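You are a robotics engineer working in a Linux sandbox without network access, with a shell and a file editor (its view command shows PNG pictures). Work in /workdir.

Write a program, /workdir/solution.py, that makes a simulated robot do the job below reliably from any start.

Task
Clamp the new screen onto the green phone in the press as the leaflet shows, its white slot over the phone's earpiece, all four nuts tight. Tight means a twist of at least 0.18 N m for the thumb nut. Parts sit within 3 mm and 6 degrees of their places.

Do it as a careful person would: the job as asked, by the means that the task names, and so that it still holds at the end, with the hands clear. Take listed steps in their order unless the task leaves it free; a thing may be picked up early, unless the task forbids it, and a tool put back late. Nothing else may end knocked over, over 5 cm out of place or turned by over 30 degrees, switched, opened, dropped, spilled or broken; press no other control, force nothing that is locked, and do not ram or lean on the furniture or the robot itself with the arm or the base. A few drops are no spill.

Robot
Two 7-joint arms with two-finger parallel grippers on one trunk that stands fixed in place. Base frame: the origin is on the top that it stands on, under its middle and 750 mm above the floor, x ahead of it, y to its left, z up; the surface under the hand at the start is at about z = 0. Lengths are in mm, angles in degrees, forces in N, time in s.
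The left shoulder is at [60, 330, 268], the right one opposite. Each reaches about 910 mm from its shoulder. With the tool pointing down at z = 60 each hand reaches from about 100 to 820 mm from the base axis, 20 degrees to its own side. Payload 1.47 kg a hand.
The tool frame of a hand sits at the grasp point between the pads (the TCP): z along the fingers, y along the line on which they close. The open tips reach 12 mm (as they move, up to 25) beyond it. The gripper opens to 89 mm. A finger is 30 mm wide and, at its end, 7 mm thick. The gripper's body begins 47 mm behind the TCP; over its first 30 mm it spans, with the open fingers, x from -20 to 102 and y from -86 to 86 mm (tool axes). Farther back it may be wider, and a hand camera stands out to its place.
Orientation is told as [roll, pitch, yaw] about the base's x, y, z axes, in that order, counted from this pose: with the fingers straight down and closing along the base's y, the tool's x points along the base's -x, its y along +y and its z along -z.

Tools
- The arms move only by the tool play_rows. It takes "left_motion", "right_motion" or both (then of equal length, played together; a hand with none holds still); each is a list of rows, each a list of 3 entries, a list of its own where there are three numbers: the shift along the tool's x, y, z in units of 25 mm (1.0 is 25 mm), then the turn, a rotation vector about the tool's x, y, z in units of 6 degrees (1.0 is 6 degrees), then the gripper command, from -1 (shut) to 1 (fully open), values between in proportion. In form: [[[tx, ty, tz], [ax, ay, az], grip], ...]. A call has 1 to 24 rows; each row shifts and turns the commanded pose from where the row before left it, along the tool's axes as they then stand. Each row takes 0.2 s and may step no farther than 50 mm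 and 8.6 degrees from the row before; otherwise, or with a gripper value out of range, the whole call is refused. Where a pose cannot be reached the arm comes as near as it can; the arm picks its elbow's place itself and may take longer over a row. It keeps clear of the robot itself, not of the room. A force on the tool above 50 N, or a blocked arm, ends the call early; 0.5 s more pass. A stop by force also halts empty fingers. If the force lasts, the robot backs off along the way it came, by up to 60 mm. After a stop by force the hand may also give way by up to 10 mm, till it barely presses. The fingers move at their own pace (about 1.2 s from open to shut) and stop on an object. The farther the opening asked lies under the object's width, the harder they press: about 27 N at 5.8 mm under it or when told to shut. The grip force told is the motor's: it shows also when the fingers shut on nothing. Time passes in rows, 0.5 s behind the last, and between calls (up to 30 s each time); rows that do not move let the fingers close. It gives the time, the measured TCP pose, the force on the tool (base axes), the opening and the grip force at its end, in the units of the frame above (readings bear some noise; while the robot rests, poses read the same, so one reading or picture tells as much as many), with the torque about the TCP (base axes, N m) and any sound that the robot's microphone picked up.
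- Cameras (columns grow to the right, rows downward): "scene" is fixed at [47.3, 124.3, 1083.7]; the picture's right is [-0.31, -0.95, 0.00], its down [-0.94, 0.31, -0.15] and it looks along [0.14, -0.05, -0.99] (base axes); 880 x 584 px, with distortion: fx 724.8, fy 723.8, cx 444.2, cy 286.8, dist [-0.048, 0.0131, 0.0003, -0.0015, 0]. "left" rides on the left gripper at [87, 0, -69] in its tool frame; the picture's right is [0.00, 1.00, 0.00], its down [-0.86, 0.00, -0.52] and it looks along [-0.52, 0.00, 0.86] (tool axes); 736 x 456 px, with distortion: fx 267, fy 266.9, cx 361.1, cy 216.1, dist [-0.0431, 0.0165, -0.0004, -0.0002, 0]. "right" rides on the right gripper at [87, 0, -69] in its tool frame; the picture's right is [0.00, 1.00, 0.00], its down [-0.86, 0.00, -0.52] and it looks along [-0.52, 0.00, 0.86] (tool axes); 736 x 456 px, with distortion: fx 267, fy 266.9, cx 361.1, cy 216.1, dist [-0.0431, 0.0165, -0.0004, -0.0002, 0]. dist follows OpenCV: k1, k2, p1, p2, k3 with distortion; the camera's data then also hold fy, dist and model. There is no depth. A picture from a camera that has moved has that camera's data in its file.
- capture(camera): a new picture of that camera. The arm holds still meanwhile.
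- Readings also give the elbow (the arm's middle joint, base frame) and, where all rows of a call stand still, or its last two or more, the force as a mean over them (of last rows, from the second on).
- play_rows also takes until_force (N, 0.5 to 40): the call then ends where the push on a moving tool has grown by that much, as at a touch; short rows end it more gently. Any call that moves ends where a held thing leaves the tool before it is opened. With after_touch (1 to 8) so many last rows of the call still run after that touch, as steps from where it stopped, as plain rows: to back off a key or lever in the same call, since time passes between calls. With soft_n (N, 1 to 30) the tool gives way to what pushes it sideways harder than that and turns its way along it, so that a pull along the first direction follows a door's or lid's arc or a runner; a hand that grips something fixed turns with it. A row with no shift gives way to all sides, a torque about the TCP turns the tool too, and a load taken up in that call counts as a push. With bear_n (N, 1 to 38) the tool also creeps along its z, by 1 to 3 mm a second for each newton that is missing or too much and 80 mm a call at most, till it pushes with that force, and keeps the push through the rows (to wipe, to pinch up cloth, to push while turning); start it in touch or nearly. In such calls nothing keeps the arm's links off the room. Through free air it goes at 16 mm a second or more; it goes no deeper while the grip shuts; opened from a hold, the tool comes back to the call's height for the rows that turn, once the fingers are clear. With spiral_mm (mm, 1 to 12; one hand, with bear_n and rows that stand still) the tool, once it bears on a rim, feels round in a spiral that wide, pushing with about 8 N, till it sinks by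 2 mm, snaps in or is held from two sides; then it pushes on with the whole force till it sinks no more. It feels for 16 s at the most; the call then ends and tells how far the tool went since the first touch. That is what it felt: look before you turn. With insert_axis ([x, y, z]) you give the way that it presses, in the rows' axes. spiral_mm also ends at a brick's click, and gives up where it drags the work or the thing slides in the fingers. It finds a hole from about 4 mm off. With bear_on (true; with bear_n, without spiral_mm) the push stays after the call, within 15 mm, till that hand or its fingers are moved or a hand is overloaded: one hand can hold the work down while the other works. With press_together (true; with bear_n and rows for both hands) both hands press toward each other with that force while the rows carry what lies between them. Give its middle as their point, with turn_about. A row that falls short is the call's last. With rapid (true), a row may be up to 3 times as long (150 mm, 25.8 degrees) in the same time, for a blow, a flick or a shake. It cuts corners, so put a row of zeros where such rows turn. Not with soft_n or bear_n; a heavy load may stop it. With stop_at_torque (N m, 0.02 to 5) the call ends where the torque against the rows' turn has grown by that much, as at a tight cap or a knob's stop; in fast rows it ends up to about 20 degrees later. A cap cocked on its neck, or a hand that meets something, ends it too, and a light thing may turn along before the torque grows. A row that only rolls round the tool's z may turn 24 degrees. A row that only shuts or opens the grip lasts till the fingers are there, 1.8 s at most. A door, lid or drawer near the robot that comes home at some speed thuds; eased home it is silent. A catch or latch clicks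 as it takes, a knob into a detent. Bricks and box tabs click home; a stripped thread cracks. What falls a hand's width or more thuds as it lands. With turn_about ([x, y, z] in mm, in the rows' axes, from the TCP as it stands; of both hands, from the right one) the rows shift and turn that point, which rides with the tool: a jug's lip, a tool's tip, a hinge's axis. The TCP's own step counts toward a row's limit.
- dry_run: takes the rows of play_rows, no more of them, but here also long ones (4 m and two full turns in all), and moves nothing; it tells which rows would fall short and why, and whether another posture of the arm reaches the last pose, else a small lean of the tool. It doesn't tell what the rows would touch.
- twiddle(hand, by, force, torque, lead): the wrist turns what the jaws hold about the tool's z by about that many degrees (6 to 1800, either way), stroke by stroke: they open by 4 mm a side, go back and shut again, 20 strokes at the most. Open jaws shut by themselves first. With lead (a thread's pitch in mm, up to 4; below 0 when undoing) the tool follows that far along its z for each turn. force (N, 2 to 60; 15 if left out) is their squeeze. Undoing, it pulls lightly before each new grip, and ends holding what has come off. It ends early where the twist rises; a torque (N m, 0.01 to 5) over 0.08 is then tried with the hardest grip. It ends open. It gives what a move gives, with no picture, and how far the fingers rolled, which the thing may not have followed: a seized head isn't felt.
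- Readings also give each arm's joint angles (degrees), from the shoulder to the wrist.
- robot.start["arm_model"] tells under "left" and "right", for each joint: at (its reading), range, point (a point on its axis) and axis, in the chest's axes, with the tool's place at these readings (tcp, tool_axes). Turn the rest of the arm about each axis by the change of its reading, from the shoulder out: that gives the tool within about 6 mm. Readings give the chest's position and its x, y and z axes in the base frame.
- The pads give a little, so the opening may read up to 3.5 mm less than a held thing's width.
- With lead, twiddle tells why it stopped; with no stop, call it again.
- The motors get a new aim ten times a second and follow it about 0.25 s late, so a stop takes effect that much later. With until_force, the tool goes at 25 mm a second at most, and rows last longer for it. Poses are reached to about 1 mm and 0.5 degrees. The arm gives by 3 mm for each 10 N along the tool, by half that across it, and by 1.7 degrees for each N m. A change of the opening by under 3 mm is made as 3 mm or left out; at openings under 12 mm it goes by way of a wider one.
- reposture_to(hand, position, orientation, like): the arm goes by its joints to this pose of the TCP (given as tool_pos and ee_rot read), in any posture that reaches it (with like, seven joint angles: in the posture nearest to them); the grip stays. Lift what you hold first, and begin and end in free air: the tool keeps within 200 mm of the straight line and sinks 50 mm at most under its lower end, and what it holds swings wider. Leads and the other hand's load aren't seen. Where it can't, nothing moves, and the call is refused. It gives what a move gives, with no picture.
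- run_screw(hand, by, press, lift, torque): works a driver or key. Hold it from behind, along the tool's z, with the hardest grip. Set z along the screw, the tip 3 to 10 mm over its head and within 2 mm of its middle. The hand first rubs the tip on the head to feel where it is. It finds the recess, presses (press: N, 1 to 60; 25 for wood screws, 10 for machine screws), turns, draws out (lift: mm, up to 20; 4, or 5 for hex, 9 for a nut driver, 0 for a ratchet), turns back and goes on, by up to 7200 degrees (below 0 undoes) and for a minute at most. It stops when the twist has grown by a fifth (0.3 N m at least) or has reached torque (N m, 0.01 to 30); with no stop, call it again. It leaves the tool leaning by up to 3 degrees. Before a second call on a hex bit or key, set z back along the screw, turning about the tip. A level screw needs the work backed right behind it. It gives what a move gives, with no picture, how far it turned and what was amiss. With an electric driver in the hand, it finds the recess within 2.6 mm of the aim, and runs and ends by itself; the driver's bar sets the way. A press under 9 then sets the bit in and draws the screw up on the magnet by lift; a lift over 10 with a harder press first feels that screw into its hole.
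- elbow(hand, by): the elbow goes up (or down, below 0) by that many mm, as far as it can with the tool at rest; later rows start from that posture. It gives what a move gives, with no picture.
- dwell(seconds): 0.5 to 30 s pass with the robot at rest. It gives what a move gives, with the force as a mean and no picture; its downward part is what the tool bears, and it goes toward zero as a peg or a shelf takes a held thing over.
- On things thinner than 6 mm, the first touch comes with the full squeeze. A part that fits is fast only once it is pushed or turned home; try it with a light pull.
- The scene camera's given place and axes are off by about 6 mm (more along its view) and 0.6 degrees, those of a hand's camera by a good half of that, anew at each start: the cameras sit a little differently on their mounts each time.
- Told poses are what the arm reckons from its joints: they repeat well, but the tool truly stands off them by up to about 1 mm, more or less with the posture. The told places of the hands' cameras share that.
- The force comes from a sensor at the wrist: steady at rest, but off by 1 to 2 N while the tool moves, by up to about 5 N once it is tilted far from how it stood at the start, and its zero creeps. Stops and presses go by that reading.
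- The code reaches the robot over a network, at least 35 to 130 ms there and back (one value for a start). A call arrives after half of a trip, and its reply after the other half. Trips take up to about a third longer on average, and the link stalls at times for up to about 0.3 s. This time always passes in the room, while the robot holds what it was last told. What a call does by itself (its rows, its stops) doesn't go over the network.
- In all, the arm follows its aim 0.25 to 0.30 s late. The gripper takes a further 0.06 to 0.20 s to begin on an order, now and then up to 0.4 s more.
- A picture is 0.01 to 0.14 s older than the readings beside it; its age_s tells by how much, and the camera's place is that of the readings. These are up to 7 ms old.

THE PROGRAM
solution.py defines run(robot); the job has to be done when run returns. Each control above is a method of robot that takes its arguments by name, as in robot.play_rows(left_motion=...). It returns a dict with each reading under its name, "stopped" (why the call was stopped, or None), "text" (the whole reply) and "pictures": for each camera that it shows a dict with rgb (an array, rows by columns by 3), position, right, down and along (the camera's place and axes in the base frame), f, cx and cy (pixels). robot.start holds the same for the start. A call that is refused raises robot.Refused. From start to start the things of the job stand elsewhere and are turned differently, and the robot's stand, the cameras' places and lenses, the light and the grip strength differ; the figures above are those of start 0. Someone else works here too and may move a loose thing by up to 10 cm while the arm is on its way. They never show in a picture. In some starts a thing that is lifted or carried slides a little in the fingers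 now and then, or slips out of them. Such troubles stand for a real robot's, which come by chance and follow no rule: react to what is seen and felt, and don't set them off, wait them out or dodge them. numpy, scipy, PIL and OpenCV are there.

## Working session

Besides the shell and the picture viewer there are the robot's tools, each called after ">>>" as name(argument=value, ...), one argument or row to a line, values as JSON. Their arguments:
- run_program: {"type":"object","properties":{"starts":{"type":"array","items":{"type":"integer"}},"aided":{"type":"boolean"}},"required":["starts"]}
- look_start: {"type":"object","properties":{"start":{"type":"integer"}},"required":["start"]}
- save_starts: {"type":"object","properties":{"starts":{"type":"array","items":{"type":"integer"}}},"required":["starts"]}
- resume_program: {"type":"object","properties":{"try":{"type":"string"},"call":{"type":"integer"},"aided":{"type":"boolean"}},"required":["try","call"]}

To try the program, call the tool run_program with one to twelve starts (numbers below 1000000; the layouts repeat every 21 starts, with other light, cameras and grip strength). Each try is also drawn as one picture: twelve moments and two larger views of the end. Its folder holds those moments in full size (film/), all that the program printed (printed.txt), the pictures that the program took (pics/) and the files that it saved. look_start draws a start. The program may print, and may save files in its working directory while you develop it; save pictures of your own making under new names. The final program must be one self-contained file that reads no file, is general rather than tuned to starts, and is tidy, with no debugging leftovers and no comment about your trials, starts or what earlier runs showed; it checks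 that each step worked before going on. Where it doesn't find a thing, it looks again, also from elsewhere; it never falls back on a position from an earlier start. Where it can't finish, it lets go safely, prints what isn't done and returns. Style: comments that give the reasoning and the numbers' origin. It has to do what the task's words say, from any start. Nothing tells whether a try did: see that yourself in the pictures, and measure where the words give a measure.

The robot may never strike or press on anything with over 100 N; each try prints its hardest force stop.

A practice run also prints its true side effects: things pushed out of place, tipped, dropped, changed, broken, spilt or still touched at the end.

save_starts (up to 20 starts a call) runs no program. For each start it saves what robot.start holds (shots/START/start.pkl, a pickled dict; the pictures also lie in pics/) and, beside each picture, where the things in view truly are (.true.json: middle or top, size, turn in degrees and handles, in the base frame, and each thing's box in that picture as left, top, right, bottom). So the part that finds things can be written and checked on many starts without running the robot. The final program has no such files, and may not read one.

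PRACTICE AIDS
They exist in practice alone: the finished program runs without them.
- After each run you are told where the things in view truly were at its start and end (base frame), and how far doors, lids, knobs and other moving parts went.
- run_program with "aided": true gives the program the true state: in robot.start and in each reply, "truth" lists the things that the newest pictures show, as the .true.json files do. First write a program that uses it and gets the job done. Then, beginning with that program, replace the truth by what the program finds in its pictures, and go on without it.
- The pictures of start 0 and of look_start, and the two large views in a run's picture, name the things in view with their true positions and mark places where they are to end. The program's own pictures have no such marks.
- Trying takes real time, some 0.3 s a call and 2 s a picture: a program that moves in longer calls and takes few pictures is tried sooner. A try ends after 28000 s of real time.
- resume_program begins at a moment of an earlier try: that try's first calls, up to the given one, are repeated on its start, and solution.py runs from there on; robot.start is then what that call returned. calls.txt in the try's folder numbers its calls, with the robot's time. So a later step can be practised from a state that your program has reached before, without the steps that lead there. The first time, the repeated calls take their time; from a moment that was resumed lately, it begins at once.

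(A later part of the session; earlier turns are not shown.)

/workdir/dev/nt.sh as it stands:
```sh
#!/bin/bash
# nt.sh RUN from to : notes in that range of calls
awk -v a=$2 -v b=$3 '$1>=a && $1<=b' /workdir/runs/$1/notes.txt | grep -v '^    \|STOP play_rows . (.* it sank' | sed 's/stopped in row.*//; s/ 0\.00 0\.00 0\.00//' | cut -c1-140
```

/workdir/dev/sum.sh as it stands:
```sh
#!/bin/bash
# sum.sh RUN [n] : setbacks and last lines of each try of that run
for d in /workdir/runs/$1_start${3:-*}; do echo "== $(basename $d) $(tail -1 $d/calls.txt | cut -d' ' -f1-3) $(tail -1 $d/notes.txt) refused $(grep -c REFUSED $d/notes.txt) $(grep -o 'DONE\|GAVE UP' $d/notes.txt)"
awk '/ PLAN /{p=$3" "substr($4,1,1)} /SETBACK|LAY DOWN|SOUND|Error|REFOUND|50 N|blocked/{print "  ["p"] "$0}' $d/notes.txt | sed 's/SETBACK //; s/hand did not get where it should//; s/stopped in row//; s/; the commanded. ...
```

```bash
cd /workdir; cat src/f_*.py src/g_*.py | tail -c +29501; cat src/h_*.py src/i_*.py
```

```text
 part on the table.

    The hand turns a tipped part about the closing axis, by a quarter turn at most: from its head to its
    side, or from its side to its foot. It needn't go quite all the way, as the part falls the rest.
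    """
    up, own_z = part.pose[2, :3], np.array((0, 0, 1))
    side = np.cross(own_z, grasp.tool[:3, 1])
    if not tipped(part.pose):
        ups = [(own_z, 0)]
    elif as_it_is:
        ups = [(up, 0)]
    elif up[2] < -0.7:
        ups = [(way * side - np.tan(np.radians(short)) * own_z, short / 12) for way in (1, -1) for short in (0, 14)]
    else:
        ups = [(own_z + np.tan(np.radians(short)) * np.sign(up @ side) * side, short / 12) for short in (0, 14, 28)]
    for up, cost in ups:
        pose = lying(part.kind, up)
        # Where a fingertip touches first, the part drops the rest.
        drop = max(0.7 - lowest_tip(pose @ grasp.tool @ shift(z=tip_reach(grasp.width)), grasp.width), 0)
        if drop < 5 and lean_of(pose @ grasp.tool) < 63 and (pose @ grasp.tool)[2, 2] < 0:
            yield raised(pose, drop), cost + drop / 4 * tipped(part.pose)


def free_spots(kind, heights, start, end, shoulders):
    """Places on bare wood with room for a part and the fingers, those with the least detour first.

    They keep 280 mm from the shoulders: nearer to its own foot, an arm has to contort itself.
    """
    free = ((ndimage.distance_transform_edt(heights <= 0) * CELL > WIDTH[kind] / 2 + 22)
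            & (ndimage.distance_transform_edt(heights <= STUD_TOP) * CELL > 100))
    spots = CELLS[free][:, :2]
    spots = spots[np.all([norm(spots - shoulder[:2]) > 280 for shoulder in shoulders], 0)]
    spots = spots[np.argsort(norm(spots - start[:2, 3]) + norm(spots - end[:2, 3]))]
    while len(spots):
        yield spots[0]
        spots = spots[norm(spots - spots[0]) > 45]


# --------------------------------------------------------------------------------------
# The bench: what is where, as the hands' cameras show it.
# --------------------------------------------------------------------------------------

KIT = {'press': 1, 'stop': 4, 'pad': 1, 'phone': 1, 'screen': 1, 'plate': 1, 'bar': 2, 'washer': 4, 'nut': 4}
ROUND = range(0, 360, 30)
# The leaflet's steps in their order. Each seat is (x, y, z, the yaws that are right) on the press;
# each z is the one before plus that part's height, the screen lying sunk in the phone's rim.
SEATS = {
    'stop': [(*peg, BASE_TOP, (90 * k,)) for k, peg in enumerate(PEGS)],
    'pad': [(0, 0, BASE_TOP, (0, 180))],
    'phone': [(0, 0, 20.0, (0, 180))],
    'screen': [(0, 0, 26.0, (0, 180))],
    'plate': [(0, 0, 28.0, (0, 180))],
    'bar': [(x, 0, 38.0, (90, 270)) for x in (40, -40)],
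    'washer': [(*stud, 50.0, ROUND) for stud in STUDS],
    'nut': [(*stud, 54.0, ROUND) for stud in STUDS],
}
# Where the cameras look straight down from for a survey, as (x, y, the tool's yaw), 420 mm up.
# Together they show all that the arms reach, most of it from three sides or more.
SURVEY = {'right': ((330, -20, -90), (380, -330, -90), (300, -170, 180), (370, -170, 0)),
          'left': ((330, 20, 90), (380, 330, 90), (300, 560, 180), (330, 200, 180), (370, 500, 0))}
# In a close view a mm is two or three pixels; the search for edges narrows through these.
CLOSE = (6, 4, 3, 2, 1.5, 1.5)


def overhead(x, y, yaw, z):
    """The tool's pose that has its camera look straight down from that place."""
    return upright(x, y, yaw, z) @ DOWN @ turn(y=31) @ shift(*-place_of(CAMERA))


class Bench:
    def __init__(self, robot):
        readings = dict(robot.start)
        self.arms = [Arm(robot, side, readings) for side in ('right', 'left')]
        for arm, other in zip(self.arms, self.arms[::-1]):
            # From the other arm's shoulder and elbow, which bulge, the robot keeps some 35 mm more.
            arm.strangers = np.r_[POLE, np.c_[other.links.balls(other.rest_posture)[0], RADII + 35 * (np.arange(len(RADII)) > 2)]]
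        feet = [(FOOT, shift(*column)) for column in COLUMNS]
        self.fixed = self.own_body = stamp(np.zeros(CELLS.shape[:2], np.float32), [(MAST, np.eye(4)), *feet])
        self.parts, self.lost, self.press = [], [], None
        self.supports, self.rail_yaw, self.surveys = {}, 0.0, 0

    def heights(self, *without):
        return stamp(self.fixed, [*self.supports.values(), *self.others(*without)])

    def room(self, *without):
        return Room(self.heights(*without))

    def others(self, *parts):
        return [part.thing for part in self.parts if part not in parts]

    def seated(self, kind):
        return [part for part in self.parts if part.kind == kind and part.seat is not None]

    def loose(self, kind):
        return [part for part in self.parts if part.kind == kind and part.seat is None]

    def goals(self, kind):
        """The free seats of a kind, as (seat, pose) for every pose in which a part is right there."""
        if kind == 'screen':
            # It goes into the phone's rim; the slot and the earpiece are both at their part's +x end.
            return [(0, raised(phone.pose, SEATS['screen'][0][2] - SEATS['phone'][0][2])) for phone in self.seated('phone')]
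        taken = [part.seat for part in self.seated(kind)]
        return [(seat, self.press.pose @ upright(x, y, yaw, z)) for seat, (x, y, z, yaws) in enumerate(SEATS[kind])
                for yaw in yaws if seat not in taken]

    def use(self, arm):
        """Gets the other arm out of this one's way."""
        for other in self.arms:
            if other is not arm:
                other.park(self.room())

    def seat_of(self, kind, pose):
        """The free seat that a part at this pose sits in, by the task's 3 mm and 6 degrees; or None."""
        for seat, goal in self.goals(kind):
            x, y, z, *tilt, yaw = untwist(inverse(goal) @ pose)
            if (np.hypot(x, y) < 3 and -2.5 < z < 2.5 + THREAD * (kind == 'nut') and norm(tilt) < 4
                    and abs(yaw) < (16 if kind in ('washer', 'nut') else 6)):
                return seat
        return None

    def survey_views(self):
        """Views of the whole table; each survey takes them from somewhat other places than the one before."""
        room, views, offset = self.room(), [], 40 * (self.surveys % 3)
        self.surveys += 1
        for arm in sorted(self.arms, key=lambda arm: arm.parked):
            self.use(arm)
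            arm.set_opening(OPEN)
            goals = [overhead(x + offset / 2, y - offset * arm.outward, yaw, 420) for x, y, yaw in SURVEY[arm.side]]
            for goal, posture in zip(goals, arm.links.postures(goals, arm.strangers)[0]):
                with contextlib.suppress(OutOfReach):
                    arm.travel(goal, posture, room)
                    views.append(arm.look())
        return views

    def look_around(self, point, arms=None, height=150):
        """Views of a place from three sides, by the arm that gets nearest to being straight over it."""
        room, offers = self.room(), []
        shifts = lattice((-60, 0, 60, 120), (-120, -60, 0, 60, 120), (0, 70, 190))
        for arm in arms or self.arms:
            stations = []
            for side in (0, 120, 240):
                tools = np.array([upright(point[0] + x, point[1] + y, side + yaw, height + z) @ DOWN
                                  for x, y, z in shifts for yaw in (-30, 30)])
                postures, strains = arm.links.postures(tools, arm.strangers)
                costs = np.where(room.clearance(tools, OPEN) > 30, 2 * strains, np.inf)
                costs += norm(tools[:, :3, 3] - (*point[:2], height)) / 25
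                stations.append((costs.min(), tools[costs.argmin()], postures[costs.argmin()]))
            offers.append((sum(min(cost, 100) for cost, _, _ in stations) + 2 * arm.parked, arm, stations))
        _, arm, stations = min(offers, key=lambda offer: offer[0])
        self.use(arm)
        arm.set_opening(OPEN)
        views = []
        for cost, tool, posture in sorted(stations, key=lambda station: station[2][6]):
            with contextlib.suppress(OutOfReach):
                if cost < np.inf:
                    arm.travel(tool, posture, room)
                    views.append(arm.look())
        return views

    def first_survey(self):
        """Finds the kit and calibrates the cameras on it."""
        for arm in self.arms:
            arm.attempt(at_least(arm.aim, TALL + 75))
        views, mounts = [], [arm.mount for arm in self.arms]
        for _ in range(2):
            views += self.survey_views()
            for mount in mounts:
                learn_wood(mount, [view for view in views if view.mount is mount])
            # The large parts show even through uncalibrated cameras, and calibrate them for the small ones.
            large = choose(candidates(('press', 'pad', 'phone', 'screen', 'plate', 'bar'), views), KIT)
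            calibrate(mounts, views, large, (8, 6, 4, 3, 2, 1.5))
            found = calibrate(mounts, views, choose(candidates(KIT, views), KIT), (3, 2, 1.5))
            note('FOUND', len(found))
            if len(found) == sum(KIT.values()):
                break
        self.parts = [Part(kind, pose) for kind, pose in found]
        if not self.loose('press'):
            raise Setback('the press base is nowhere to be seen')
        self.press = self.loose('press')[0]
        self.map_table(views)
        # From far off, a camera's place can't well be told from its tilt; close views of the press settle that.
        for arm in sorted(self.arms, key=lambda arm: arm.parked):
            views += self.look_around(place_of(self.press.pose), [arm], 115)
        for part, (_, pose) in zip(self.parts, calibrate(mounts, views, found, (8, 6, 4, 3, 2, 1.5))):
            part.pose = pose

    def map_table(self, views=()):
        """Maps all that stands on the table besides the kit."""
        # The stand and the rail are wood themselves; they are known by what lies on them, and remembered.
        for screen in (part for part in self.loose('screen') if on_support('screen', part.pose)):
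            self.supports.setdefault('stand', (STAND, raised(screen.pose, -screen.pose[2, 3])))
        washers = np.array([place_of(part.pose) for part in self.loose('washer') if on_support('washer', part.pose)])
        if len(washers) > 1 and 'rail' not in self.supports:
            along = np.linalg.svd(washers - washers.mean(0))[2][0]
            self.rail_yaw = np.degrees(np.arctan2(along[1], along[0]))
            self.supports['rail'] = RAIL, upright(*washers.mean(0)[:2], self.rail_yaw)
        if views:
            self.fixed = np.where(self.own_body > 0, self.own_body, open_ends(lean_leaflets(carve(views, self.others()))))

    def lose(self, part):
        """Notes that a part is somewhere near its pose, and has to be searched for."""
        self.parts.remove(part)
        self.lost.append(part)

    def sightings(self, kind, views, box, count):
        """Where the views show a part of that kind besides the known ones, as (grade, pose), best first."""
        name, others = COLOUR[kind], self.others()
        alike = [part.thing for part in self.parts if COLOUR[part.kind] == name]
        # It lies on the table or on something known, but not on a peg or a stud.
        tops = stamp(np.zeros_like(self.fixed), others)
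        ground = sample(ndimage.grey_opening(tops, 7), cells_of(grid(box, CELL))[..., ::-1], smooth=cv2.INTER_NEAREST)
        top = top_view(views, [name], box, CELL, ground + HEIGHT[kind] / 2, alike)[name]
        found = []
        for _, x, y, _ in spots(top, 1 - top, box, CELL, SIZES[name], count):
            near = norm(CELLS[..., :2] - (x, y)) < WIDTH[kind] / 2
            if near.any() and self.fixed[near].min() < STUD_TOP:
                levels = np.percentile(tops[near], (10, 50, 90), method='nearest').round(1)
                levels = {*levels, *(level for level in LEVELS.get(kind, ()) if level > levels[0])}
                found.append(fit_fallen(kind, [upright(x, y, 0, level) for level in sorted(levels)], views, others, alike))
        for _, goal in {seat: (seat, goal) for seat, goal in self.goals(kind)}.values():
            for lift in (0, 4, 8) if kind in ('washer', 'nut') else (0,):
                pose, edges = fit_facing(kind, raised(goal, lift), best_views(views, goal), others, (1, 1, 2, 0, 0, 2))
                found.append((0.9 * edges * credit(kind, pose, best_views(views, goal), others), pose))
        note('sightings', *(np.r_[grade, place_of(pose), lean_of(pose) * np.sign(pose[2, 2])] for grade, pose in sorted(found, key=lambda entry: -entry[0])[:3]))
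        return sorted(found, key=lambda entry: -entry[0])

    def look_for(self, part, point):
        """Whether a lost part is found round that point. Of a part that is there, 0.6 to 0.9 of the
        edges show in their places; of one that isn't, up to 0.3 by chance."""
        for _ in range(2):
            box = np.repeat(point[:2], 2) + (-170, 170, -170, 170)
            views = self.look_around(point)
            grade, pose = next(iter(self.sightings(part.kind, views, box, 5) if views else ()), (0, None))
            if not 0.25 < grade < 0.65 or norm(place_of(pose)[:2] - point[:2]) < 50:
                break
            point = place_of(pose)
        if grade > 0.5:
            part.pose, part.seat, part.fast = pose, self.seat_of(part.kind, pose), False
            self.parts.append(part)
            note('REFOUND', part.kind, place_of(pose), np.degrees(np.arccos(pose[2, 2])), part.seat, grade, truth(self.arms[self.arms[0].parked], part.kind, place_of(pose)))
        return grade > 0.5

    def search(self, part):
        """Finds a part again: round where it was last, if that is known, and then all over the table."""
        if part.pose is not None and self.look_for(part, place_of(part.pose)):
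            return self.map_table()
        views = self.survey_views()
        for _, pose in self.sightings(part.kind, views, TABLE, 10)[:3]:
            if self.look_for(part, place_of(pose)):
                return self.map_table(views)
        raise Setback(f'a {part.kind} is nowhere to be seen')

    def follow(self, part, view):
        """Measures a part anew in a close view, and makes sure that it is still there."""
        spin = 0 if part.kind in ('nut', 'washer') and lean_of(part.pose) < 4 else 3
        pose, agree = fit_edges(part.kind, part.pose, [view], self.others(part), (2, 2, 0, 0, 0, spin), CLOSE)
        facing = heading(part.kind, pose, [view])
        note('follow', untwist(inverse(part.pose) @ pose)[[0, 1, 5]], agree, facing)
        if agree < 0.45 or apart(pose, part.pose)[0] > 6 or facing < -1:
            raise Setback(f'the {part.kind} is not where it was')
        part.pose = pose

    def move_press(self, pose):
        motion = pose @ inverse(self.press.pose)
        for part in self.parts:
            if part is self.press or part.seat is not None:
                part.pose = motion @ part.pose

    def follow_press(self, view):
        """Measures the press anew, by its own edges and by those of the stops, which sit on it without play."""
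        before = self.press.pose
        members = [(part, inverse(before) @ part.pose) for part in (self.press, *self.seated('stop'))]
        sights = [Sight(view, SHAPES[part.kind], part.pose, self.others(part)) for part, _ in members]
        pose = before @ twist(adjust(sights, lambda x: [(before @ twist(x) @ place, None) for _, place in members],
                                     (2, 2, 0.7, 0, 0, 1.5), CLOSE))
        agree = np.average([agreement([sight], pose @ place) for sight, (_, place) in zip(sights, members)],
                           weights=[len(sight.points) + 1e-6 for sight in sights])
        note('press', untwist(inverse(before) @ pose)[[0, 1, 5]], pose[2, 3], agree)
        if agree < 0.25:
            raise PressMoved('the press is not where it was')
        # The press stands on the table: what it seems to be off that is an error of distance along the view.
        along = view.pose[:3, 2]
        self.move_press(frame(-pose[2, 3] * along / along[2]) @ pose)

    def find_press(self):
        """Finds the press again, with all that sits on it. Its two ends are alike."""
        before = self.press.pose
        box = np.repeat(place_of(before)[:2], 2) + (-250, 250, -250, 250)
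        for grade, _, pose in candidates(('press',), self.look_around(place_of(before), height=220), box)[:1]:
            note('PRESS', grade, place_of(pose))
            self.move_press(min((pose, pose @ turn(z=180)), key=lambda pose: apart(pose, before)[1]))


class Planner:
    """Chooses the next part's trip: right to its seat, or by way of the table where no hand can make that."""

    def __init__(self, bench):
        self.bench, self.failures = bench, collections.Counter()

    def handicap(self, key):
        """A plan that has failed comes last, and that arm's others at the same spot are suspect too."""
        return 10 * self.failures[key] + 1.5 * sum(count for other, count in self.failures.items() if other[:2] == key[:2])

    def direct_plans(self, part, pose=None):
        """The plans that take a part, from where it is or from `pose`, right to a seat."""
        bench, trial = self.bench, part if pose is None else Part(part.kind, pose)
        room, goals = bench.room(part), [(seat, pose, 0) for seat, pose in bench.goals(part.kind)]
        return [plan for arm in bench.arms for plan in pair_up(
            arm, trial, pick_options(arm, trial, room, bench.rail_yaw, plain=True), lambda grasp: goals, room, True)]

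    def way_for(self, plan):
        return find_way(plan, self.bench.room(plan.part))

    def first_workable(self, plans, limit=np.inf, also=lambda plan: True):
        plans = sorted((plan._replace(cost=plan.cost + self.handicap(plan.key)) for plan in plans), key=lambda plan: plan.cost)
        return next((plan for plan in plans[:16] if plan.cost < limit and also(plan) and self.way_for(plan)), None)

    def table_plans(self, part, picks, away_from=(), as_it_is=True):
        """For one free spot after the other, the plans that lay the part down there."""
        bench = self.bench
        heights = stamp(bench.heights(part), away_from)
        room, shoulders = Room(heights), [arm.links.shoulder for arm in bench.arms]
        for x, y in itertools.islice(free_spots(part.kind, heights, part.pose, bench.press.pose, shoulders), 16):
            def goals_for(grasp, x=x, y=y):
                goals = [(None, upright(x, y, yaw) @ pose, cost) for pose, cost in layings(part, grasp, as_it_is) for yaw in ROUND]
                poses = np.reshape([pose for _, pose, _ in goals], (-1, 4, 4))
                return itertools.compress(goals, room.headroom(room.wide, underside(part.kind), poses)
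                                          >= room.headroom(0 * heights, underside(part.kind), poses) - 1)
            yield [plan for arm in picks for plan in pair_up(arm, part, picks[arm], goals_for, room, False)]

    def any_picks(self, part, room, limit=np.inf, as_it_is=True):
        """For each arm its few best grasps, plain or not, by which the part can be laid down."""
        picks = {}
        for arm in self.bench.arms:
            offers = ((pick.cost + self.handicap(pick.key) + min((cost for _, cost in layings(part, pick.grasp, as_it_is)), default=np.inf), pick)
                      for pick in pick_options(arm, part, room, self.bench.rail_yaw, plain=False))
            picks[arm] = [pick for cost, pick in sorted(offers, key=lambda offer: offer[0]) if cost < limit][:8]
        return picks

    def relay_plan(self, part, limit, away_from=(), as_it_is=True):
        """A plan that lays a part down where a hand can take it on to its seat at less than that cost."""
        @functools.lru_cache(maxsize=None)
        def leads_on(x, y, yaw):
            return any(onward.cost < limit for onward in self.direct_plans(part, upright(x, y, yaw)))

        def useful(plan):
            return limit == np.inf or tipped(part.pose) or leads_on(*plan.goal[:2, 3].round(), round(yaw_of(plan.goal)))
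        picks = self.any_picks(part, self.bench.room(part), limit + 1, as_it_is)
        found = (self.first_workable(plans, limit + 2, useful) for plans in self.table_plans(part, picks, away_from, as_it_is))
        return next(filter(None, found), None) if any(picks.values()) else None

    def clearing_plan(self, part):
        """A plan that moves a neighbour without which a part could be grasped."""
        for other in self.bench.parts:
            # The screen and the washers are thin, and better left on their stand and their rail.
            if (other is not part and other.seat is None and other.kind not in ('press', 'screen', 'washer')
                    and apart(other.pose, part.pose)[0] < 160):
                if any(self.any_picks(part, self.bench.room(part, other), 7).values()):
                    plan = self.relay_plan(other, np.inf, [(Shape().solid(prism(disc(220), 0, 1)), part.pose)])
                    if plan:
                        return plan
        return None

    def easiest(self, parts):
        """The easiest way to get on with one of these parts. Costs under 4 are those of relaxed postures with room to spare."""
        direct = [plan for part in parts for plan in self.direct_plans(part)]
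        for limit in (4, 7, 12):
            yield self.first_workable(direct, limit)
            for part in parts:
                # A tipped part is turned over; only where there is no room for that is it first moved as it lies.
                if tipped(part.pose):
                    yield self.relay_plan(part, limit + 3, as_it_is=False)
                if part.relays < (1 if tipped(part.pose) else 2) and (limit > 4 or not tipped(part.pose)) or limit == 12:
                    yield self.relay_plan(part, limit - 0.5)
            for part in parts if limit == 7 and not direct else ():
                yield self.clearing_plan(part)
        yield self.first_workable(direct)
        for part in parts:
            yield self.relay_plan(part, np.inf, as_it_is=False)

    def choose(self, kind):
        """The next trip for that kind, or None. A part that has fallen on something comes first: it may be in the way."""
        parts = self.bench.loose(kind)
        astray = [part for part in parts if lowest_point(kind, part.pose) > 3 and not on_support(kind, part.pose)]
        return next(filter(None, itertools.chain(self.easiest(astray), self.easiest(parts))), None)
```

```bash
cd /workdir; cat src/j_*.py src/k_*.py; cat dev/tail.py
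```

```text
# --------------------------------------------------------------------------------------
# One part's trip.
# --------------------------------------------------------------------------------------

class Errand:
    """Fetches a part by a plan and sets it down. `held` is the part's pose in the tool frame."""

    def __init__(self, planner, plan):
        self.planner, self.bench, self.plan = planner, planner.bench, plan
        self.arm, self.part, self.kind, self.width = plan.arm, plan.part, plan.part.kind, plan.grasp.width
        self.held, self.way = inverse(plan.grasp.tool), None

    @property
    def in_hand(self):
        """The pads give, so a part reads up to 3.5 mm narrow; empty fingers go on to 8 mm under it."""
        return -4.5 < self.arm.opening - self.width < 2.5 and self.arm.asked < self.width

    @property
    def goal(self):
        """The plan's goal, as the press was last seen."""
        if self.plan.seat is None:
            return self.plan.goal
        return min((pose for seat, pose in self.bench.goals(self.kind) if seat == self.plan.seat),
                   key=lambda pose: apart(pose, self.plan.goal)[1])

    def tool_for(self, pose, lift=0.0):
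        return raised(pose, lift) @ inverse(self.held)

    def height_left(self):
        return (self.arm.pose @ self.held)[2, 3] - self.goal[2, 3]

    def run(self):
        try:
            self.fetch()
            self.carry()
            self.set_down()
        except OutOfReach:
            raise
        except Setback:
            self.abandon()
            self.bench.lose(self.part)
            raise

    def fetch(self):
        bench, arm, part = self.bench, self.arm, self.part
        bench.use(arm)
        arm.set_opening(self.plan.opening)
        arm.travel(backed(self.tool_for(part.pose), HOVER), self.plan.posture, bench.room())
        bench.follow(part, arm.look())
        self.way = self.planner.way_for(self.plan)
        if self.way is None or not arm.can_follow([self.tool_for(part.pose), *self.way, self.tool_for(self.goal)]):
            raise OutOfReach(f'the {arm.side} arm could not carry the {self.kind} that way')
        arm.move(backed(self.tool_for(part.pose), 24))
        bench.follow(part, arm.look())
        arm.move(self.tool_for(part.pose), step=4, until_force=6)
        if HEIGHT[self.kind] < 5 and not on_support(self.kind, part.pose) and lean_of(part.pose) < 3:
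            self.pinch_up()
        else:
            arm.set_opening(self.width - 8)
        note('grip', arm.opening - self.width, arm.reading('wrist_force'))
        if not self.in_hand:
            raise Setback(f'the fingers did not get hold of the {self.kind}')
        if self.plan.seat is not None:
            # Closing has pushed the part to the middle, so its place in the hand is measured now.
            view = arm.look()
            part.pose = frame(view.tool[:3, 1] * -(inverse(view.tool) @ part.pose @ self.plan.grasp.tool)[1, 3]) @ part.pose
            bench.follow(part, view)
            self.held = inverse(view.tool) @ part.pose

    def pinch_up(self):
        """The tool's height is known to a millimetre, which is too little for a thin part on a flat top.
        So the tips bear on the top while they close."""
        arm = self.arm
        arm.set_opening(self.width + 4)
        arm.press([arm.aim] * 8, 6)
        arm.asked = self.width - 8
        arm.press([arm.aim] * 5, 6)

    def check_grip(self):
        if not self.in_hand:
            raise Setback(f'the {self.kind} slipped out of the fingers')

    def look(self):
        """Measures the part in the fingers, and the press under it."""
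        self.check_grip()
        view = self.arm.look()
        pose, agree = fit_edges(self.kind, view.tool @ self.held, [view], (), (2, 2, 1, 4, 4, 2), (9, *CLOSE))
        slide = untwist(inverse(view.tool @ self.held) @ pose)
        note('held', slide, agree)
        # One view tells a part's place to about a mm, its height to two, and its tilt to two degrees.
        if agree < 0.25 or norm(slide[:2]) > 2.5 or abs(slide[2]) > 3 or norm(slide[3:5]) > 4:
            self.held = inverse(view.tool) @ pose
            raise Setback(f'the {self.kind} has slid in the fingers')
        if norm(slide[:2]) > 1.3:
            self.held = self.held @ shift(*slide[:2])
        self.part.pose = view.tool @ self.held
        self.bench.follow_press(view)

    def carry(self):
        self.arm.move(*self.way)
        self.check_grip()
        if self.plan.seat is not None:
            self.look()

    def lower(self, height, force, step):
        """Goes down to that height over the goal, or till something touches; tells how much height is left.

        A stop takes a quarter of a second to act, and adds 4 N for each mm of the rows' length.
        """
        self.arm.attempt(self.tool_for(self.goal, height), step=step, until_force=force)
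        note('down', untwist(inverse(self.goal) @ self.arm.pose @ self.held)[:3], self.arm.reading('wrist_force'), bool(self.arm.readings['stopped']))
        self.check_grip()
        return self.height_left()

    def feel_round(self, force, width):
        self.arm.press([self.arm.aim] * 2, force, spiral_mm=width)
        note('spiral', untwist(inverse(self.goal) @ self.arm.pose @ self.held)[:3], self.arm.readings['stopped'])

    def line_up(self):
        """Holds the part just over where it will meet the press; tells how high that is over its seat."""
        entry = ENTRY[self.kind] - SEATS[self.kind][0][2]
        self.arm.move(self.tool_for(self.goal, entry + 5), step=15)
        self.look()
        self.arm.move(self.tool_for(self.goal, entry + 1.5))
        return entry

    def drop_in(self):
        """The stops' chamfers lead a flat part in; once past them, it may drop the rest."""
        entry, gap = self.line_up(), drop_gap(self.kind)
        return any(self.lower(gap or -1.5, force, 3) < gap + 2.5 for force in (5, 10, 15)) or self.height_left() < entry - 4

    def slip_on(self):
        """The pegs and studs end in a narrow tip of 2 mm, and a part often lands on the step under it. Pushed
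        hard there, it would tilt in the fingers and jam; so it comes down gently and feels round for the way."""
        entry, gap = self.line_up(), drop_gap(self.kind)
        past, home = entry - 6, gap + 4
        for force, width in ((3, 2), (4, 3), (6, 4), (0, 0)):
            if self.height_left() < past + 1 or self.lower(past, 2, 0.7) < past + 1:
                self.lower(gap or -1.5, 5, 1.5)
            if self.height_left() < home:
                return True
            if force:
                self.feel_round(force + 2 * (self.kind != 'washer'), width)
        return False

    def screw_on(self):
        """Sets a nut on its stud and runs it down, but not home: one nut alone would tip its bar up."""
        for again in range(3):
            self.line_up()
            if self.lower(THREAD - 4, 2, 0.7) > THREAD + 0.7 or again:
                self.feel_round(3, 2)
            place = place_of(inverse(self.goal) @ self.arm.pose @ self.held)
            if norm(place[:2]) < 2.5 and place[2] > THREAD - 5 and catch_thread(self.arm, self.held) and self.in_hand:
                self.part.pose = raised(self.goal, THREAD - 1 - twiddle(self.arm, 1700, 0.06)[0] * PITCH / 360)
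                return True
        return False

    def set_down(self):
        bench, arm, part, seat = self.bench, self.arm, self.part, self.plan.seat
        righted = tipped(part.pose) and seat is None
        if seat is None:
            self.lower(-1.5, 4, 3)
            part.pose, part.relays = raised(self.goal, -lowest_point(self.kind, self.goal)), part.relays + 1
        elif not {'nut': self.screw_on, 'stop': self.slip_on, 'bar': self.slip_on, 'washer': self.slip_on}.get(self.kind, self.drop_in)():
            raise Setback(f'the {self.kind} does not go into its place')
        elif self.kind != 'nut':
            part.pose = self.goal
        self.withdraw()
        if righted:
            return bench.lose(part)
        view = arm.look()
        if seat is not None:
            bench.follow_press(view)
            pose, agree = fit_edges(self.kind, part.pose, [view], bench.others(part), (1.5, 1.5, 1.5, 2, 2, 2), CLOSE)
            note('placed', untwist(inverse(part.pose) @ pose), agree)
            if agree < 0.45 or bench.seat_of(self.kind, pose) != seat:
                raise Setback(f'the {self.kind} does not sit in its place')
        if seat is None or self.kind == 'phone':
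            bench.follow(part, view)
        part.seat = seat

    def withdraw(self):
        """Lets go and draws back; near the other arm, the robot may stop the hand short."""
        self.arm.set_opening(max(self.arm.asked, self.width + 10))
        self.arm.attempt(backed(self.arm.aim, HOVER))

    def abandon(self):
        """Lays a part that is still held on the table, lets go and gets the hand clear."""
        planner, arm, part = self.planner, self.arm, self.part
        arm.aim = arm.pose
        if self.in_hand:
            height = OVER_STUDS if apart(arm.aim, self.bench.press.pose)[0] < 200 else CARRY
            free = arm.attempt(raised(arm.aim, max(height - (arm.aim @ self.held)[2, 3], 0)), step=3, until_force=12)
            part.pose = arm.aim @ self.held
            picks = {arm: [Pick(0, (), self.plan.grasp._replace(tool=inverse(self.held)), self.width, arm.joints)]}
            plan = next(filter(None, map(planner.first_workable, planner.table_plans(part, picks))), None) if free else None
            note('LAY DOWN', plan and place_of(plan.goal))
            if plan:
                arm.attempt(*planner.way_for(plan))
            if self.in_hand:
                arm.attempt(raised(arm.aim, -5 - lowest_point(self.kind, arm.aim @ self.held)), step=3, until_force=4)
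        if arm.asked < self.width:
            part.pose = arm.pose @ self.held
        self.withdraw()


# --------------------------------------------------------------------------------------
# The screen, the nuts, and the job as a whole.
# --------------------------------------------------------------------------------------

# The task asks for 0.18 N m. The nuts are turned to a good third more, and count as tight from a tenth more.
TORQUE, TIGHT = 0.25, 0.198


def hover_over(bench, tools, opening):
    """Takes the handiest arm to 40 mm behind one of these tool poses; gives the arm and that pose."""
    offers = sorted((strain + 2 * arm.parked + abs(posture[6] - arm.joints[6]) / 300, arm.side, k, arm, posture)
                    for arm in bench.arms for k, (posture, strain) in enumerate(zip(*arm.approaches(tools))) if strain < np.inf)
    for _, _, k, arm, posture in offers[::2][:4]:
        with contextlib.suppress(OutOfReach):
            bench.use(arm)
            arm.set_opening(opening)
            arm.travel(backed(tools[k], 40), posture, bench.room())
            return arm, tools[k]
    raise OutOfReach('no hand gets to the press')


def settle_screen(bench, screen):
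    """The phone's rim leaves the screen half a millimetre a side, so it often lands with an edge on
    the rim. The fingertips bear lightly on it and rub it round in small circles till it has dropped in."""
    phone = bench.seated('phone')[0]
    glass = raised(phone.pose, HEIGHT['phone'])
    arm, on_glass = hover_over(bench, np.array([glass @ turn(z=yaw) @ DOWN @ shift(z=-tip_reach(30)) for yaw in (0, 180)]), 30)
    arm.move(raised(on_glass, 5))
    arm.press([arm.aim] * 6, 3)
    note('touch', untwist(inverse(on_glass) @ arm.pose)[2])
    for _ in range(2):
        arm.press([arm.aim @ shift(*at) for at in (*disc(6, sides=10), *disc(6, sides=10), (0, 0), (0, 0), (0, 0))], 3)
        note('rubbed', untwist(inverse(on_glass) @ arm.pose)[2])
    arm.attempt(backed(arm.aim, HOVER))
    view = arm.look()
    bench.follow_press(view)
    goal = raised(phone.pose, SEATS['screen'][0][2] - SEATS['phone'][0][2])
    pose, agree = fit_edges('screen', goal, [view], bench.others(screen, phone), (1.5, 1.5, 1, 1, 1, 2), CLOSE)
    note('settled', untwist(inverse(goal) @ pose), agree, heading('screen', pose, [view]))
    if agree < 0.45 or apart(pose, goal)[0] > 3 or apart(pose, goal)[1] > 3 or heading('screen', pose, [view]) < -1:
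        bench.lose(screen)
        raise Setback('the screen does not sit in the phone')
    screen.pose, screen.fast = goal, True


def catch_thread(arm, held):
    """Turns a nut that is held on its stud's end under a light push, and tells by a light pull whether it has caught."""
    nut, stroke = arm.aim @ held, 150
    back = max(stroke - arm.roll_left(), 0)
    angles = np.r_[np.linspace(0, back, int(back / 7.5) + 1), np.linspace(back, back - stroke, 21)]
    arm.press([nut @ turn(z=angle) @ inverse(held) for angle in angles], 2)
    seated = arm.aim
    caught = not arm.attempt(backed(seated, 5), step=0.7, until_force=6) and arm.readings['stopped']
    note('CATCH', back, bool(caught), (seated @ held)[2, 3], (arm.pose @ held)[2, 3], arm.reading('wrist_force'))
    return caught and arm.attempt(seated)


def twiddle(arm, most, torque):
    """Turns a nut down till its twist reaches the torque, or by `most` degrees; tells how far the fingers
    rolled and what twist stopped them."""
    rolled, stopped = 0.0, None
    for _ in range(5):
        if not stopped and rolled < most - 30:
            stopped = arm.call('twiddle', hand=arm.side, by=min(most - rolled, 1800), lead=PITCH, torque=torque)
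            rolled += arm.readings.pop('fingers rolled', 0)
            note('twiddle', rolled, arm.pose[2, 3] - tip_reach(28), stopped)
    arm.aim, arm.asked = arm.pose, arm.opening
    told = re.search(r'about ([\d.]+) N m', stopped or '')
    return rolled, float(told[1]) if told else torque * ('rose to the torque' in (stopped or ''))


def tighten(bench, nut):
    """Tightens a nut. It has proved tight once it takes the twist without turning to speak of, and
    only for as long as no other nut turns, which may ease it."""
    grips = np.array([upright(0, 0, yaw, TIPS['nut'] + 1.5) @ DOWN @ shift(z=-tip_reach(WIDTH['nut'])) for yaw in ROUND])
    tools = nut.pose @ grips
    arm, tool = hover_over(bench, tools[bench.room(nut).fits(tools, WIDTH['nut'], 6, tight=True)], WIDTH['nut'] + 12)
    grip, view, home = inverse(nut.pose) @ tool, arm.look(), SEATS['nut'][0][2]
    bench.follow_press(view)
    pose, agree = max((fit_edges('nut', raised(nut.pose, home + lift - nut.pose[2, 3]), [view], bench.others(nut), (0.5, 0.5, 2, 0, 0, 0), CLOSE)
                       for lift in (0, 3, 6)), key=lambda fit: fit[1])
    note('NUT', nut.seat, untwist(inverse(nut.pose) @ pose)[:2], pose[2, 3], agree)
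    if agree < 0.45:
        bench.lose(nut)
        raise Setback('a nut is not on its stud')
    nut.pose = raised(nut.pose, max(pose[2, 3], home) - nut.pose[2, 3])
    arm.move(nut.pose @ grip, step=5, until_force=6)
    if nut.pose[2, 3] > home + THREAD - 2.5:
        arm.set_opening(WIDTH['nut'] - 8)
        catch_thread(arm, inverse(grip))
    rolled, twisted = twiddle(arm, 2700, TORQUE)
    arm.set_opening(WIDTH['nut'] + 12)
    arm.attempt(backed(arm.aim, 40))
    for other in bench.seated('nut') if rolled > 30 else ():
        other.fast = False
    if twisted < TIGHT or rolled < 30 and nut.pose[2, 3] > home + 4:
        raise Setback('a nut does not get tight on its washer')
    nut.fast = rolled <= 30


class Job:
    """Goes by what the bench shows, so that after any setback it simply takes the next step again."""

    def __init__(self, robot):
        self.bench = Bench(robot)
        self.planner = Planner(self.bench)
        # The seats run round the press, so this order of the nuts is crosswise.
        self.crosswise = itertools.cycle((0, 2, 1, 3))

    def undone(self):
        """What is left to do, in the leaflet's order, as (kind, whether it still has to be put on)."""
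        for kind in SEATS:
            seated = self.bench.seated(kind)
            yield from [(kind, True)] * (KIT[kind] - len(seated))
            yield from ((kind, False) for part in seated if kind in ('screen', 'nut') and not part.fast)

    def put_on(self, kind):
        if not self.bench.loose(kind):
            return self.bench.search(Part(kind, None))
        plan = self.planner.choose(kind)
        if plan is None:
            # It may lie otherwise than it seemed to.
            self.bench.lose(self.bench.loose(kind)[0])
            raise Setback(f'no hand can take the {kind}')
        note('PLAN', plan.part.kind, plan.arm.side, place_of(plan.part.pose), plan.seat, plan.cost, lean_of(plan.part.pose @ plan.grasp.tool), lean_of(plan.goal @ plan.grasp.tool), plan.posture)
        try:
            return Errand(self.planner, plan).run()
        except Setback:
            self.planner.failures[plan.key] += 1
            raise

    def step(self):
        bench = self.bench
        note('SNAP', snap(bench))
        if bench.press is None:
            bench.first_survey()
        elif bench.lost:
            bench.search(bench.lost.pop())
        else:
            kind, missing = next(self.undone())
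            if missing:
                self.put_on(kind)
            elif kind == 'screen':
                settle_screen(bench, bench.seated('screen')[0])
            else:
                nuts = {nut.seat: nut for nut in bench.seated('nut')}
                tighten(bench, next(nuts[seat] for seat in self.crosswise if not nuts[seat].fast))

    def work(self):
        """Works till all is done, or till 30 steps in a row have brought it no nearer; tells the last trouble."""
        least, idle, trouble = np.inf, 0, None
        while any(self.undone()) and idle < 30:
            try:
                try:
                    self.step()
                except PressMoved:
                    self.bench.find_press()
                    raise
            except Setback as setback:
                note('SETBACK', setback)
                trouble, idle = setback, idle + 1
            left = len(list(self.undone()))
            least, idle = min(left, least), 0 if left < least else idle + 1
        return trouble

    def clear_hands(self):
        for arm in sorted(self.bench.arms, key=lambda arm: arm.parked):
            if arm.reading('finger_force') > 5:
                arm.attempt(raised(arm.aim, -arm.aim[2, 3]), step=3, until_force=4)
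                arm.set_opening(arm.opening + 10)
            with contextlib.suppress(OutOfReach):
                arm.park(self.bench.room())


def run(robot):
    job = Job(robot)
    try:
        trouble = job.work()
    except Exception as error:  # Whatever it is, the hands still have to let go and get clear.
        note('Error', trace())
        trouble = error
    job.clear_hands()
    left = collections.Counter(f'{kind} {"to put on" if missing else "to make fast"}' for kind, missing in job.undone())
    print(f'Not done ({trouble}): ' + ', '.join(f'{count} {what}' for what, count in left.items()) if left
          else 'The screen is clamped on the phone, and all four nuts are tight.')
    note('DONE' if not left else 'GAVE UP')


# ---- development only: logging ----
import pickle as _pickle, time as _time, traceback as _tb
_LOG = []
def _fmt(v):
    if isinstance(v, (np.ndarray, list, tuple)):
        return '[' + ' '.join(_fmt(x) for x in v) + ']'
    if isinstance(v, (float, np.floating)):
        return ('%.2f' if abs(v) < 1 else '%.1f' if abs(v) < 20 else '%.0f') % v
    return str(v)[:110]
_NOTES = []
def note(*a):
    _NOTES.append('%d ' % (len(_LOG) + _BASE) + ' '.join(_fmt(v) for v in a))
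def truth(arm, name, near=None):
    ts = [t for t in arm.readings.get('truth', []) if (' ' + name) in t['name'] or name == t['name']]
    if near is not None: ts = sorted(ts, key=lambda t: norm(np.array(t['centre']) - near))[:1]
    return [(t['centre'], t.get('tilt'), t['foot_top_z'][0]) for t in ts]
def trace():
    _NOTES.append(_tb.format_exc()); return ''

def _strip(r):
    r = dict(r)
    if r.get('pictures'):
        r['pictures'] = {c: {k: v for k, v in p.items() if k != 'rgb'} for c, p in r['pictures'].items()}
    return r
class _Rec:
    def __init__(s, robot):
        s._r, s.start, s.Refused = robot, robot.start, robot.Refused
    def __getattr__(s, name):
        def f(**k):
            try:
                r = getattr(s._r, name)(**k)
            except s.Refused as e:
                _LOG.append((name, k, str(e))); note('REFUSED', name, e); raise
            _LOG.append((name, k, _strip(r)))
            if r.get('sound') or 'sound' in r['text']: note('SOUND', r.get('sound'))
            if r.get('stopped') and 'changed by as much' not in r['stopped']: note('STOP', name, r['stopped'][15:] if r['stopped'].startswith('stopped in row') else r['stopped'])
            return r
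        return f
_SNAPS = {}
def snap(b):
    n = sum(not isinstance(l[2], str) for l in _LOG) + _BASE
    _SNAPS[n] = _pickle.dumps(dict(
        readings=_strip(b.arms[0].readings), fixed=__import__('zlib').compress(b.fixed.astype(np.float16).tobytes()), rail_yaw=b.rail_yaw,
        parts=[dict(vars(p)) for p in b.parts], lost=[dict(vars(p)) for p in b.lost], supports={k: (v[0].corners, v[1]) for k, v in b.supports.items()},
        arms=[dict(mount=dict(vars(a.mount)), skew=a.skew, asked=a.asked, aim=a.aim, parked=a.parked) for a in b.arms]))
    return n
def unsnap(robot, data):
    d = _pickle.loads(data)
    robot.start = {**d['readings'], **{k: v for k, v in robot.start.items() if k != 'pictures'}}
    b = Bench(robot)
    b.fixed = np.frombuffer(__import__('zlib').decompress(d['fixed']), np.float16).astype(np.float32).reshape(b.fixed.shape)
    b.rail_yaw = d['rail_yaw']
    for v in d['parts']:
        b.parts.append(Part(v['kind'], v['pose'])); vars(b.parts[-1]).update(v)
    for v in d.get('lost', ()):
        b.lost.append(Part(v['kind'], v['pose'])); vars(b.lost[-1]).update(v)
    b.press = b.loose('press')[0]
    for k, (cs, pose) in d['supports'].items():
        b.supports[k] = (functools.reduce(Shape.solid, cs, Shape()), pose)
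    for a, v in zip(b.arms, d['arms']):
        vars(a.mount).update(v.pop('mount')); vars(a).update(v)
    return b
_BASE, _DATA = 0, None
def assemble(bench):
    global Bench
    keep, Bench = Bench, lambda robot: bench
    _run(None)
#RESUME
_run = run
def run(robot):
    t = _time.process_time()
    try:
        _run(_Rec(robot)) if _DATA is None else resumed(unsnap(_Rec(robot), __import__('base64').b64decode(_DATA)))
    except Exception:
        _NOTES.append(_tb.format_exc()); print('CRASH', _tb.format_exc()[-150:])
    finally:
        if type(robot).__name__ != 'Replay':
            _pickle.dump((_strip(robot.start), _LOG), open('rec.pkl', 'wb'))
            _pickle.dump(_SNAPS, open('snaps.pkl', 'wb'))
            open('notes.txt', 'w').write('\n'.join(_NOTES) + '\ncpu %.0f\n' % (_time.process_time() - t))

# ---- fault injection: INJECT = {kind: chance that a part's first carry drops it}
INJECT = {}
#INJECT
if INJECT:
    _carry, _rng, _dropped = Errand.carry, [None], collections.Counter()
    def _faulty(self):
        if _rng[0] is None: _rng[0] = np.random.default_rng(int(abs(self.part.pose[0, 3] * 1e6 + self.arm.readings['time_s'] * 1e3)) % 2**31)
        if _rng[0].random() < INJECT.get(self.kind, 0) and _dropped[id(self.part)] < INJECT.get('most', 1):
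            _dropped[id(self.part)] += 1
            arm = self.arm; rows = arm.rows(self.way, 30.0, 8.0); k = int(_rng[0].integers(1, len(rows) + 1))
            rows = rows[:k + 3] + [[[0, 0, 0], [0, 0, 0], 0]] * 2
            for j, row in enumerate(rows): row[2] = 2 * (self.width + 3 if j >= k - 1 else arm.asked) / OPEN - 1
            arm.play(rows); arm.aim = arm.pose; arm.play(arm.rows([arm.aim], 1, 1))
            note('DROP', self.kind, k, len(rows), place_of(arm.pose), truth(arm, self.kind, place_of(arm.pose)))
            self.check_grip()
        _carry(self)
    Errand.carry = _faulty
```

```bash
cd /workdir; dev/sum.sh 035 40; echo; dev/nt.sh 035_start159 100 230
```

```text
== 035_start148 570 1594.0 s cpu 53 refused 0 DONE
== 035_start159 850 2163.0 s cpu 164 refused 6 DONE
  [stop l] 127 LAY DOWN None
  [stop l] 129 the stop has slid in the fingers
  [stop l] 152 REFOUND stop [83 -127 14.0] 0.00 None 0.69 [[[90 -137 24] 0 14.0]]
  [stop l] 177 LAY DOWN [145 -8.7 0.00]
  [stop l] 181 the stop is not where it was
  [stop l] 188 REFOUND stop [145 -9.0 0.00] 0.00 None 0.81 [[[154 -1.0 10.0] 0 0.00]]
  [stop l] 200 LAY DOWN [145 -8.7 0.00]
  [stop l] 204 the stop is not where it was
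  [stop l] 212 REFOUND stop [144 -9.6 0.00] 0.00 None 0.81 [[[153 -2.0 10.0] 0 0.00]]
  [stop l] 240 the left  ( 8 : the held thing left the tool; the com
  [stop l] 247 REFOUND stop [116 -98 14.0] 0.00 None 0.85 [[[124 -90 24] 0 14.0]]
  [stop r] 301 the right  ( 11 : the held thing left the tool; the 
  [stop r] 308 REFOUND stop [164 79 0.00] 0.00 None 0.85 [[[162 68 10.0] 0 0.00]]
  [bar l] 458 the bar is not where it was
  [bar l] 465 REFOUND bar [344 -192 0.00] 0.00 None 0.78 [[[344 -192 6.0] 0 0.00]]
  [washer l] 532 the left  ( 5 : the held thing left the tool; the com
  [washer l] 539 REFOUND washer [306 -267 0.00] 0.00 None 0.94 [[[307 -267 2.0] 0 0.00]]
== 035_start165 645 1722.9 s cpu 68 refused 0 DONE
  [nut l] 440 the nut is not where it was
  [nut l] 447 REFOUND nut [391 86 0.00] 0.00 None 0.87 [[[391 85 8.0] 0 0.00]]

100 follow [-0.62 -0.01 0.17] 0.83 -0.04
103 follow [-0.01 0.40 0.10] 0.69 -0.61
105 grip -0.10 [0.20 0.10 0.10]
107 down [0.09 -1.2 -0.78] [0.00 0.80 2.6] False
110 follow [-0.07 -1.3 0.12] 0.91 2.0
110 SNAP 109
110 PLAN stop left [325 -107 0.00] 0 3.5 0.00 0.00 [62 25 -2.1 118 1.5 37 59]
114 follow [0.01 -0.26 -0.07] 0.88 2.4
117 follow [-0.31 0.50 0.36] 0.86 0.93
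119 grip -0.10 [-0.10 0.30 0.40]
120 follow [0.13 -0.16 -0.20] 0.88 1.4
124 held [-0.02 0.14 -0.05 0.13 -0.21 0.36] 0.88
124 press [-0.60 -0.40 -0.10] -0.06 0.78
126 held [-0.40 -1.9 0.21 -0.45 -2.2 -0.16] 0.24
127 STOP play_rows 1 (left hand): the held thing left the tool; the commanded pose is now the measured one
127 LAY DOWN None
129 SETBACK the stop has slid in the fingers
129 SNAP 128
133 REFUSED reposture_to it found no way there; nothing moved
136 REFUSED reposture_to it found no way there; nothing moved
140 REFUSED reposture_to it found no way there; nothing moved
143 REFUSED reposture_to it found no way there; nothing moved
146 REFUSED reposture_to it found no way there; nothing moved
152 sightings [0.69 83 -127 14.0 0.00] [0.11 69 -143 14.4 0.00] [0.02 75 -62 14.5 0.00]
152 REFOUND stop [83 -127 14.0] 0.00 None 0.69 [[[90 -137 24] 0 14.0]]
152 SNAP 146
152 PLAN stop left [83 -127 14.0] None 7.4 0.00 0.00 [84 16.8 4.0 130 -2.1 33 -103]
155 follow [0.33 -0.26 -0.14] 0.87 0.75
158 follow [0.44 0.28 -0.12] 0.78 3.4
160 grip -0.10 [0.10 0.30 0.10]
162 down [0.18 0.24 -0.09] [-0.10 0.90 3.1] False
165 follow [-0.13 0.45 0.19] 0.94 4.0
165 SNAP 159
165 PLAN stop left [145 -9.2 0.00] 0 3.0 0.00 0.00 [76 0.32 -1.2 155 0.03 25 75]
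169 follow [0.22 0.16 -0.13] 0.84 1.7
172 follow [-0.04 -0.01 -0.20] 0.84 0.58
174 grip -0.10 [0.00 0.10 0.10]
175 follow [0.11 0.22 0.05] 0.82 -1.1
177 LAY DOWN [145 -8.7 0.00]
181 SETBACK the stop is not where it was
181 SNAP 175
188 sightings [0.81 145 -9.0 0.00 0.00] [0.03 76 -63 35 -0.00] [0.00 68 -143 15.3 0.00]
188 REFOUND stop [145 -9.0 0.00] 0.00 None 0.81 [[[154 -1.0 10.0] 0 0.00]]
188 SNAP 182
188 PLAN stop left [145 -9.0 0.00] 0 3.1 0.00 0.00 [76 1.4 -1.2 155 0.09 23 75]
192 follow [-0.09 0.01 0.29] 0.83 2.9
195 follow [0.09 -0.18 -0.42] 0.82 -0.37
197 grip -0.10 [0.20 0.00 0.20]
198 follow [-0.07 0.22 0.08] 0.74 -1.2
200 LAY DOWN [145 -8.7 0.00]
204 SETBACK the stop is not where it was
204 SNAP 198
212 sightings [0.81 144 -9.6 0.00 0.00] [0.00 68 -143 35 -0.00] [0.00 77 -62 36 -0.00]
212 REFOUND stop [144 -9.6 0.00] 0.00 None 0.81 [[[153 -2.0 10.0] 0 0.00]]
212 SNAP 206
212 PLAN stop left [191 -271 0.00] None 1.9 15.0 15.0 [70 45 3.9 85 13.2 57 59]
216 follow [-0.12 -0.51 0.29] 0.98 4.2
219 follow [0.05 -0.66 -0.30] 0.87 0.33
221 grip -0.10 [0.10 0.10 0.30]
223 down [1.1 0.75 0.84] [0.10 0.10 0.10] True
226 follow [1.3 2.4 -0.13] 0.96 2.9
226 SNAP 220
226 PLAN stop left [217 -11.6 0.00] 0 3.1 0.00 0.00 [66 5.0 0.07 149 -0.01 26 6.4]
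230 follow [-0.09 -0.19 -0.34] 0.86 1.4
```

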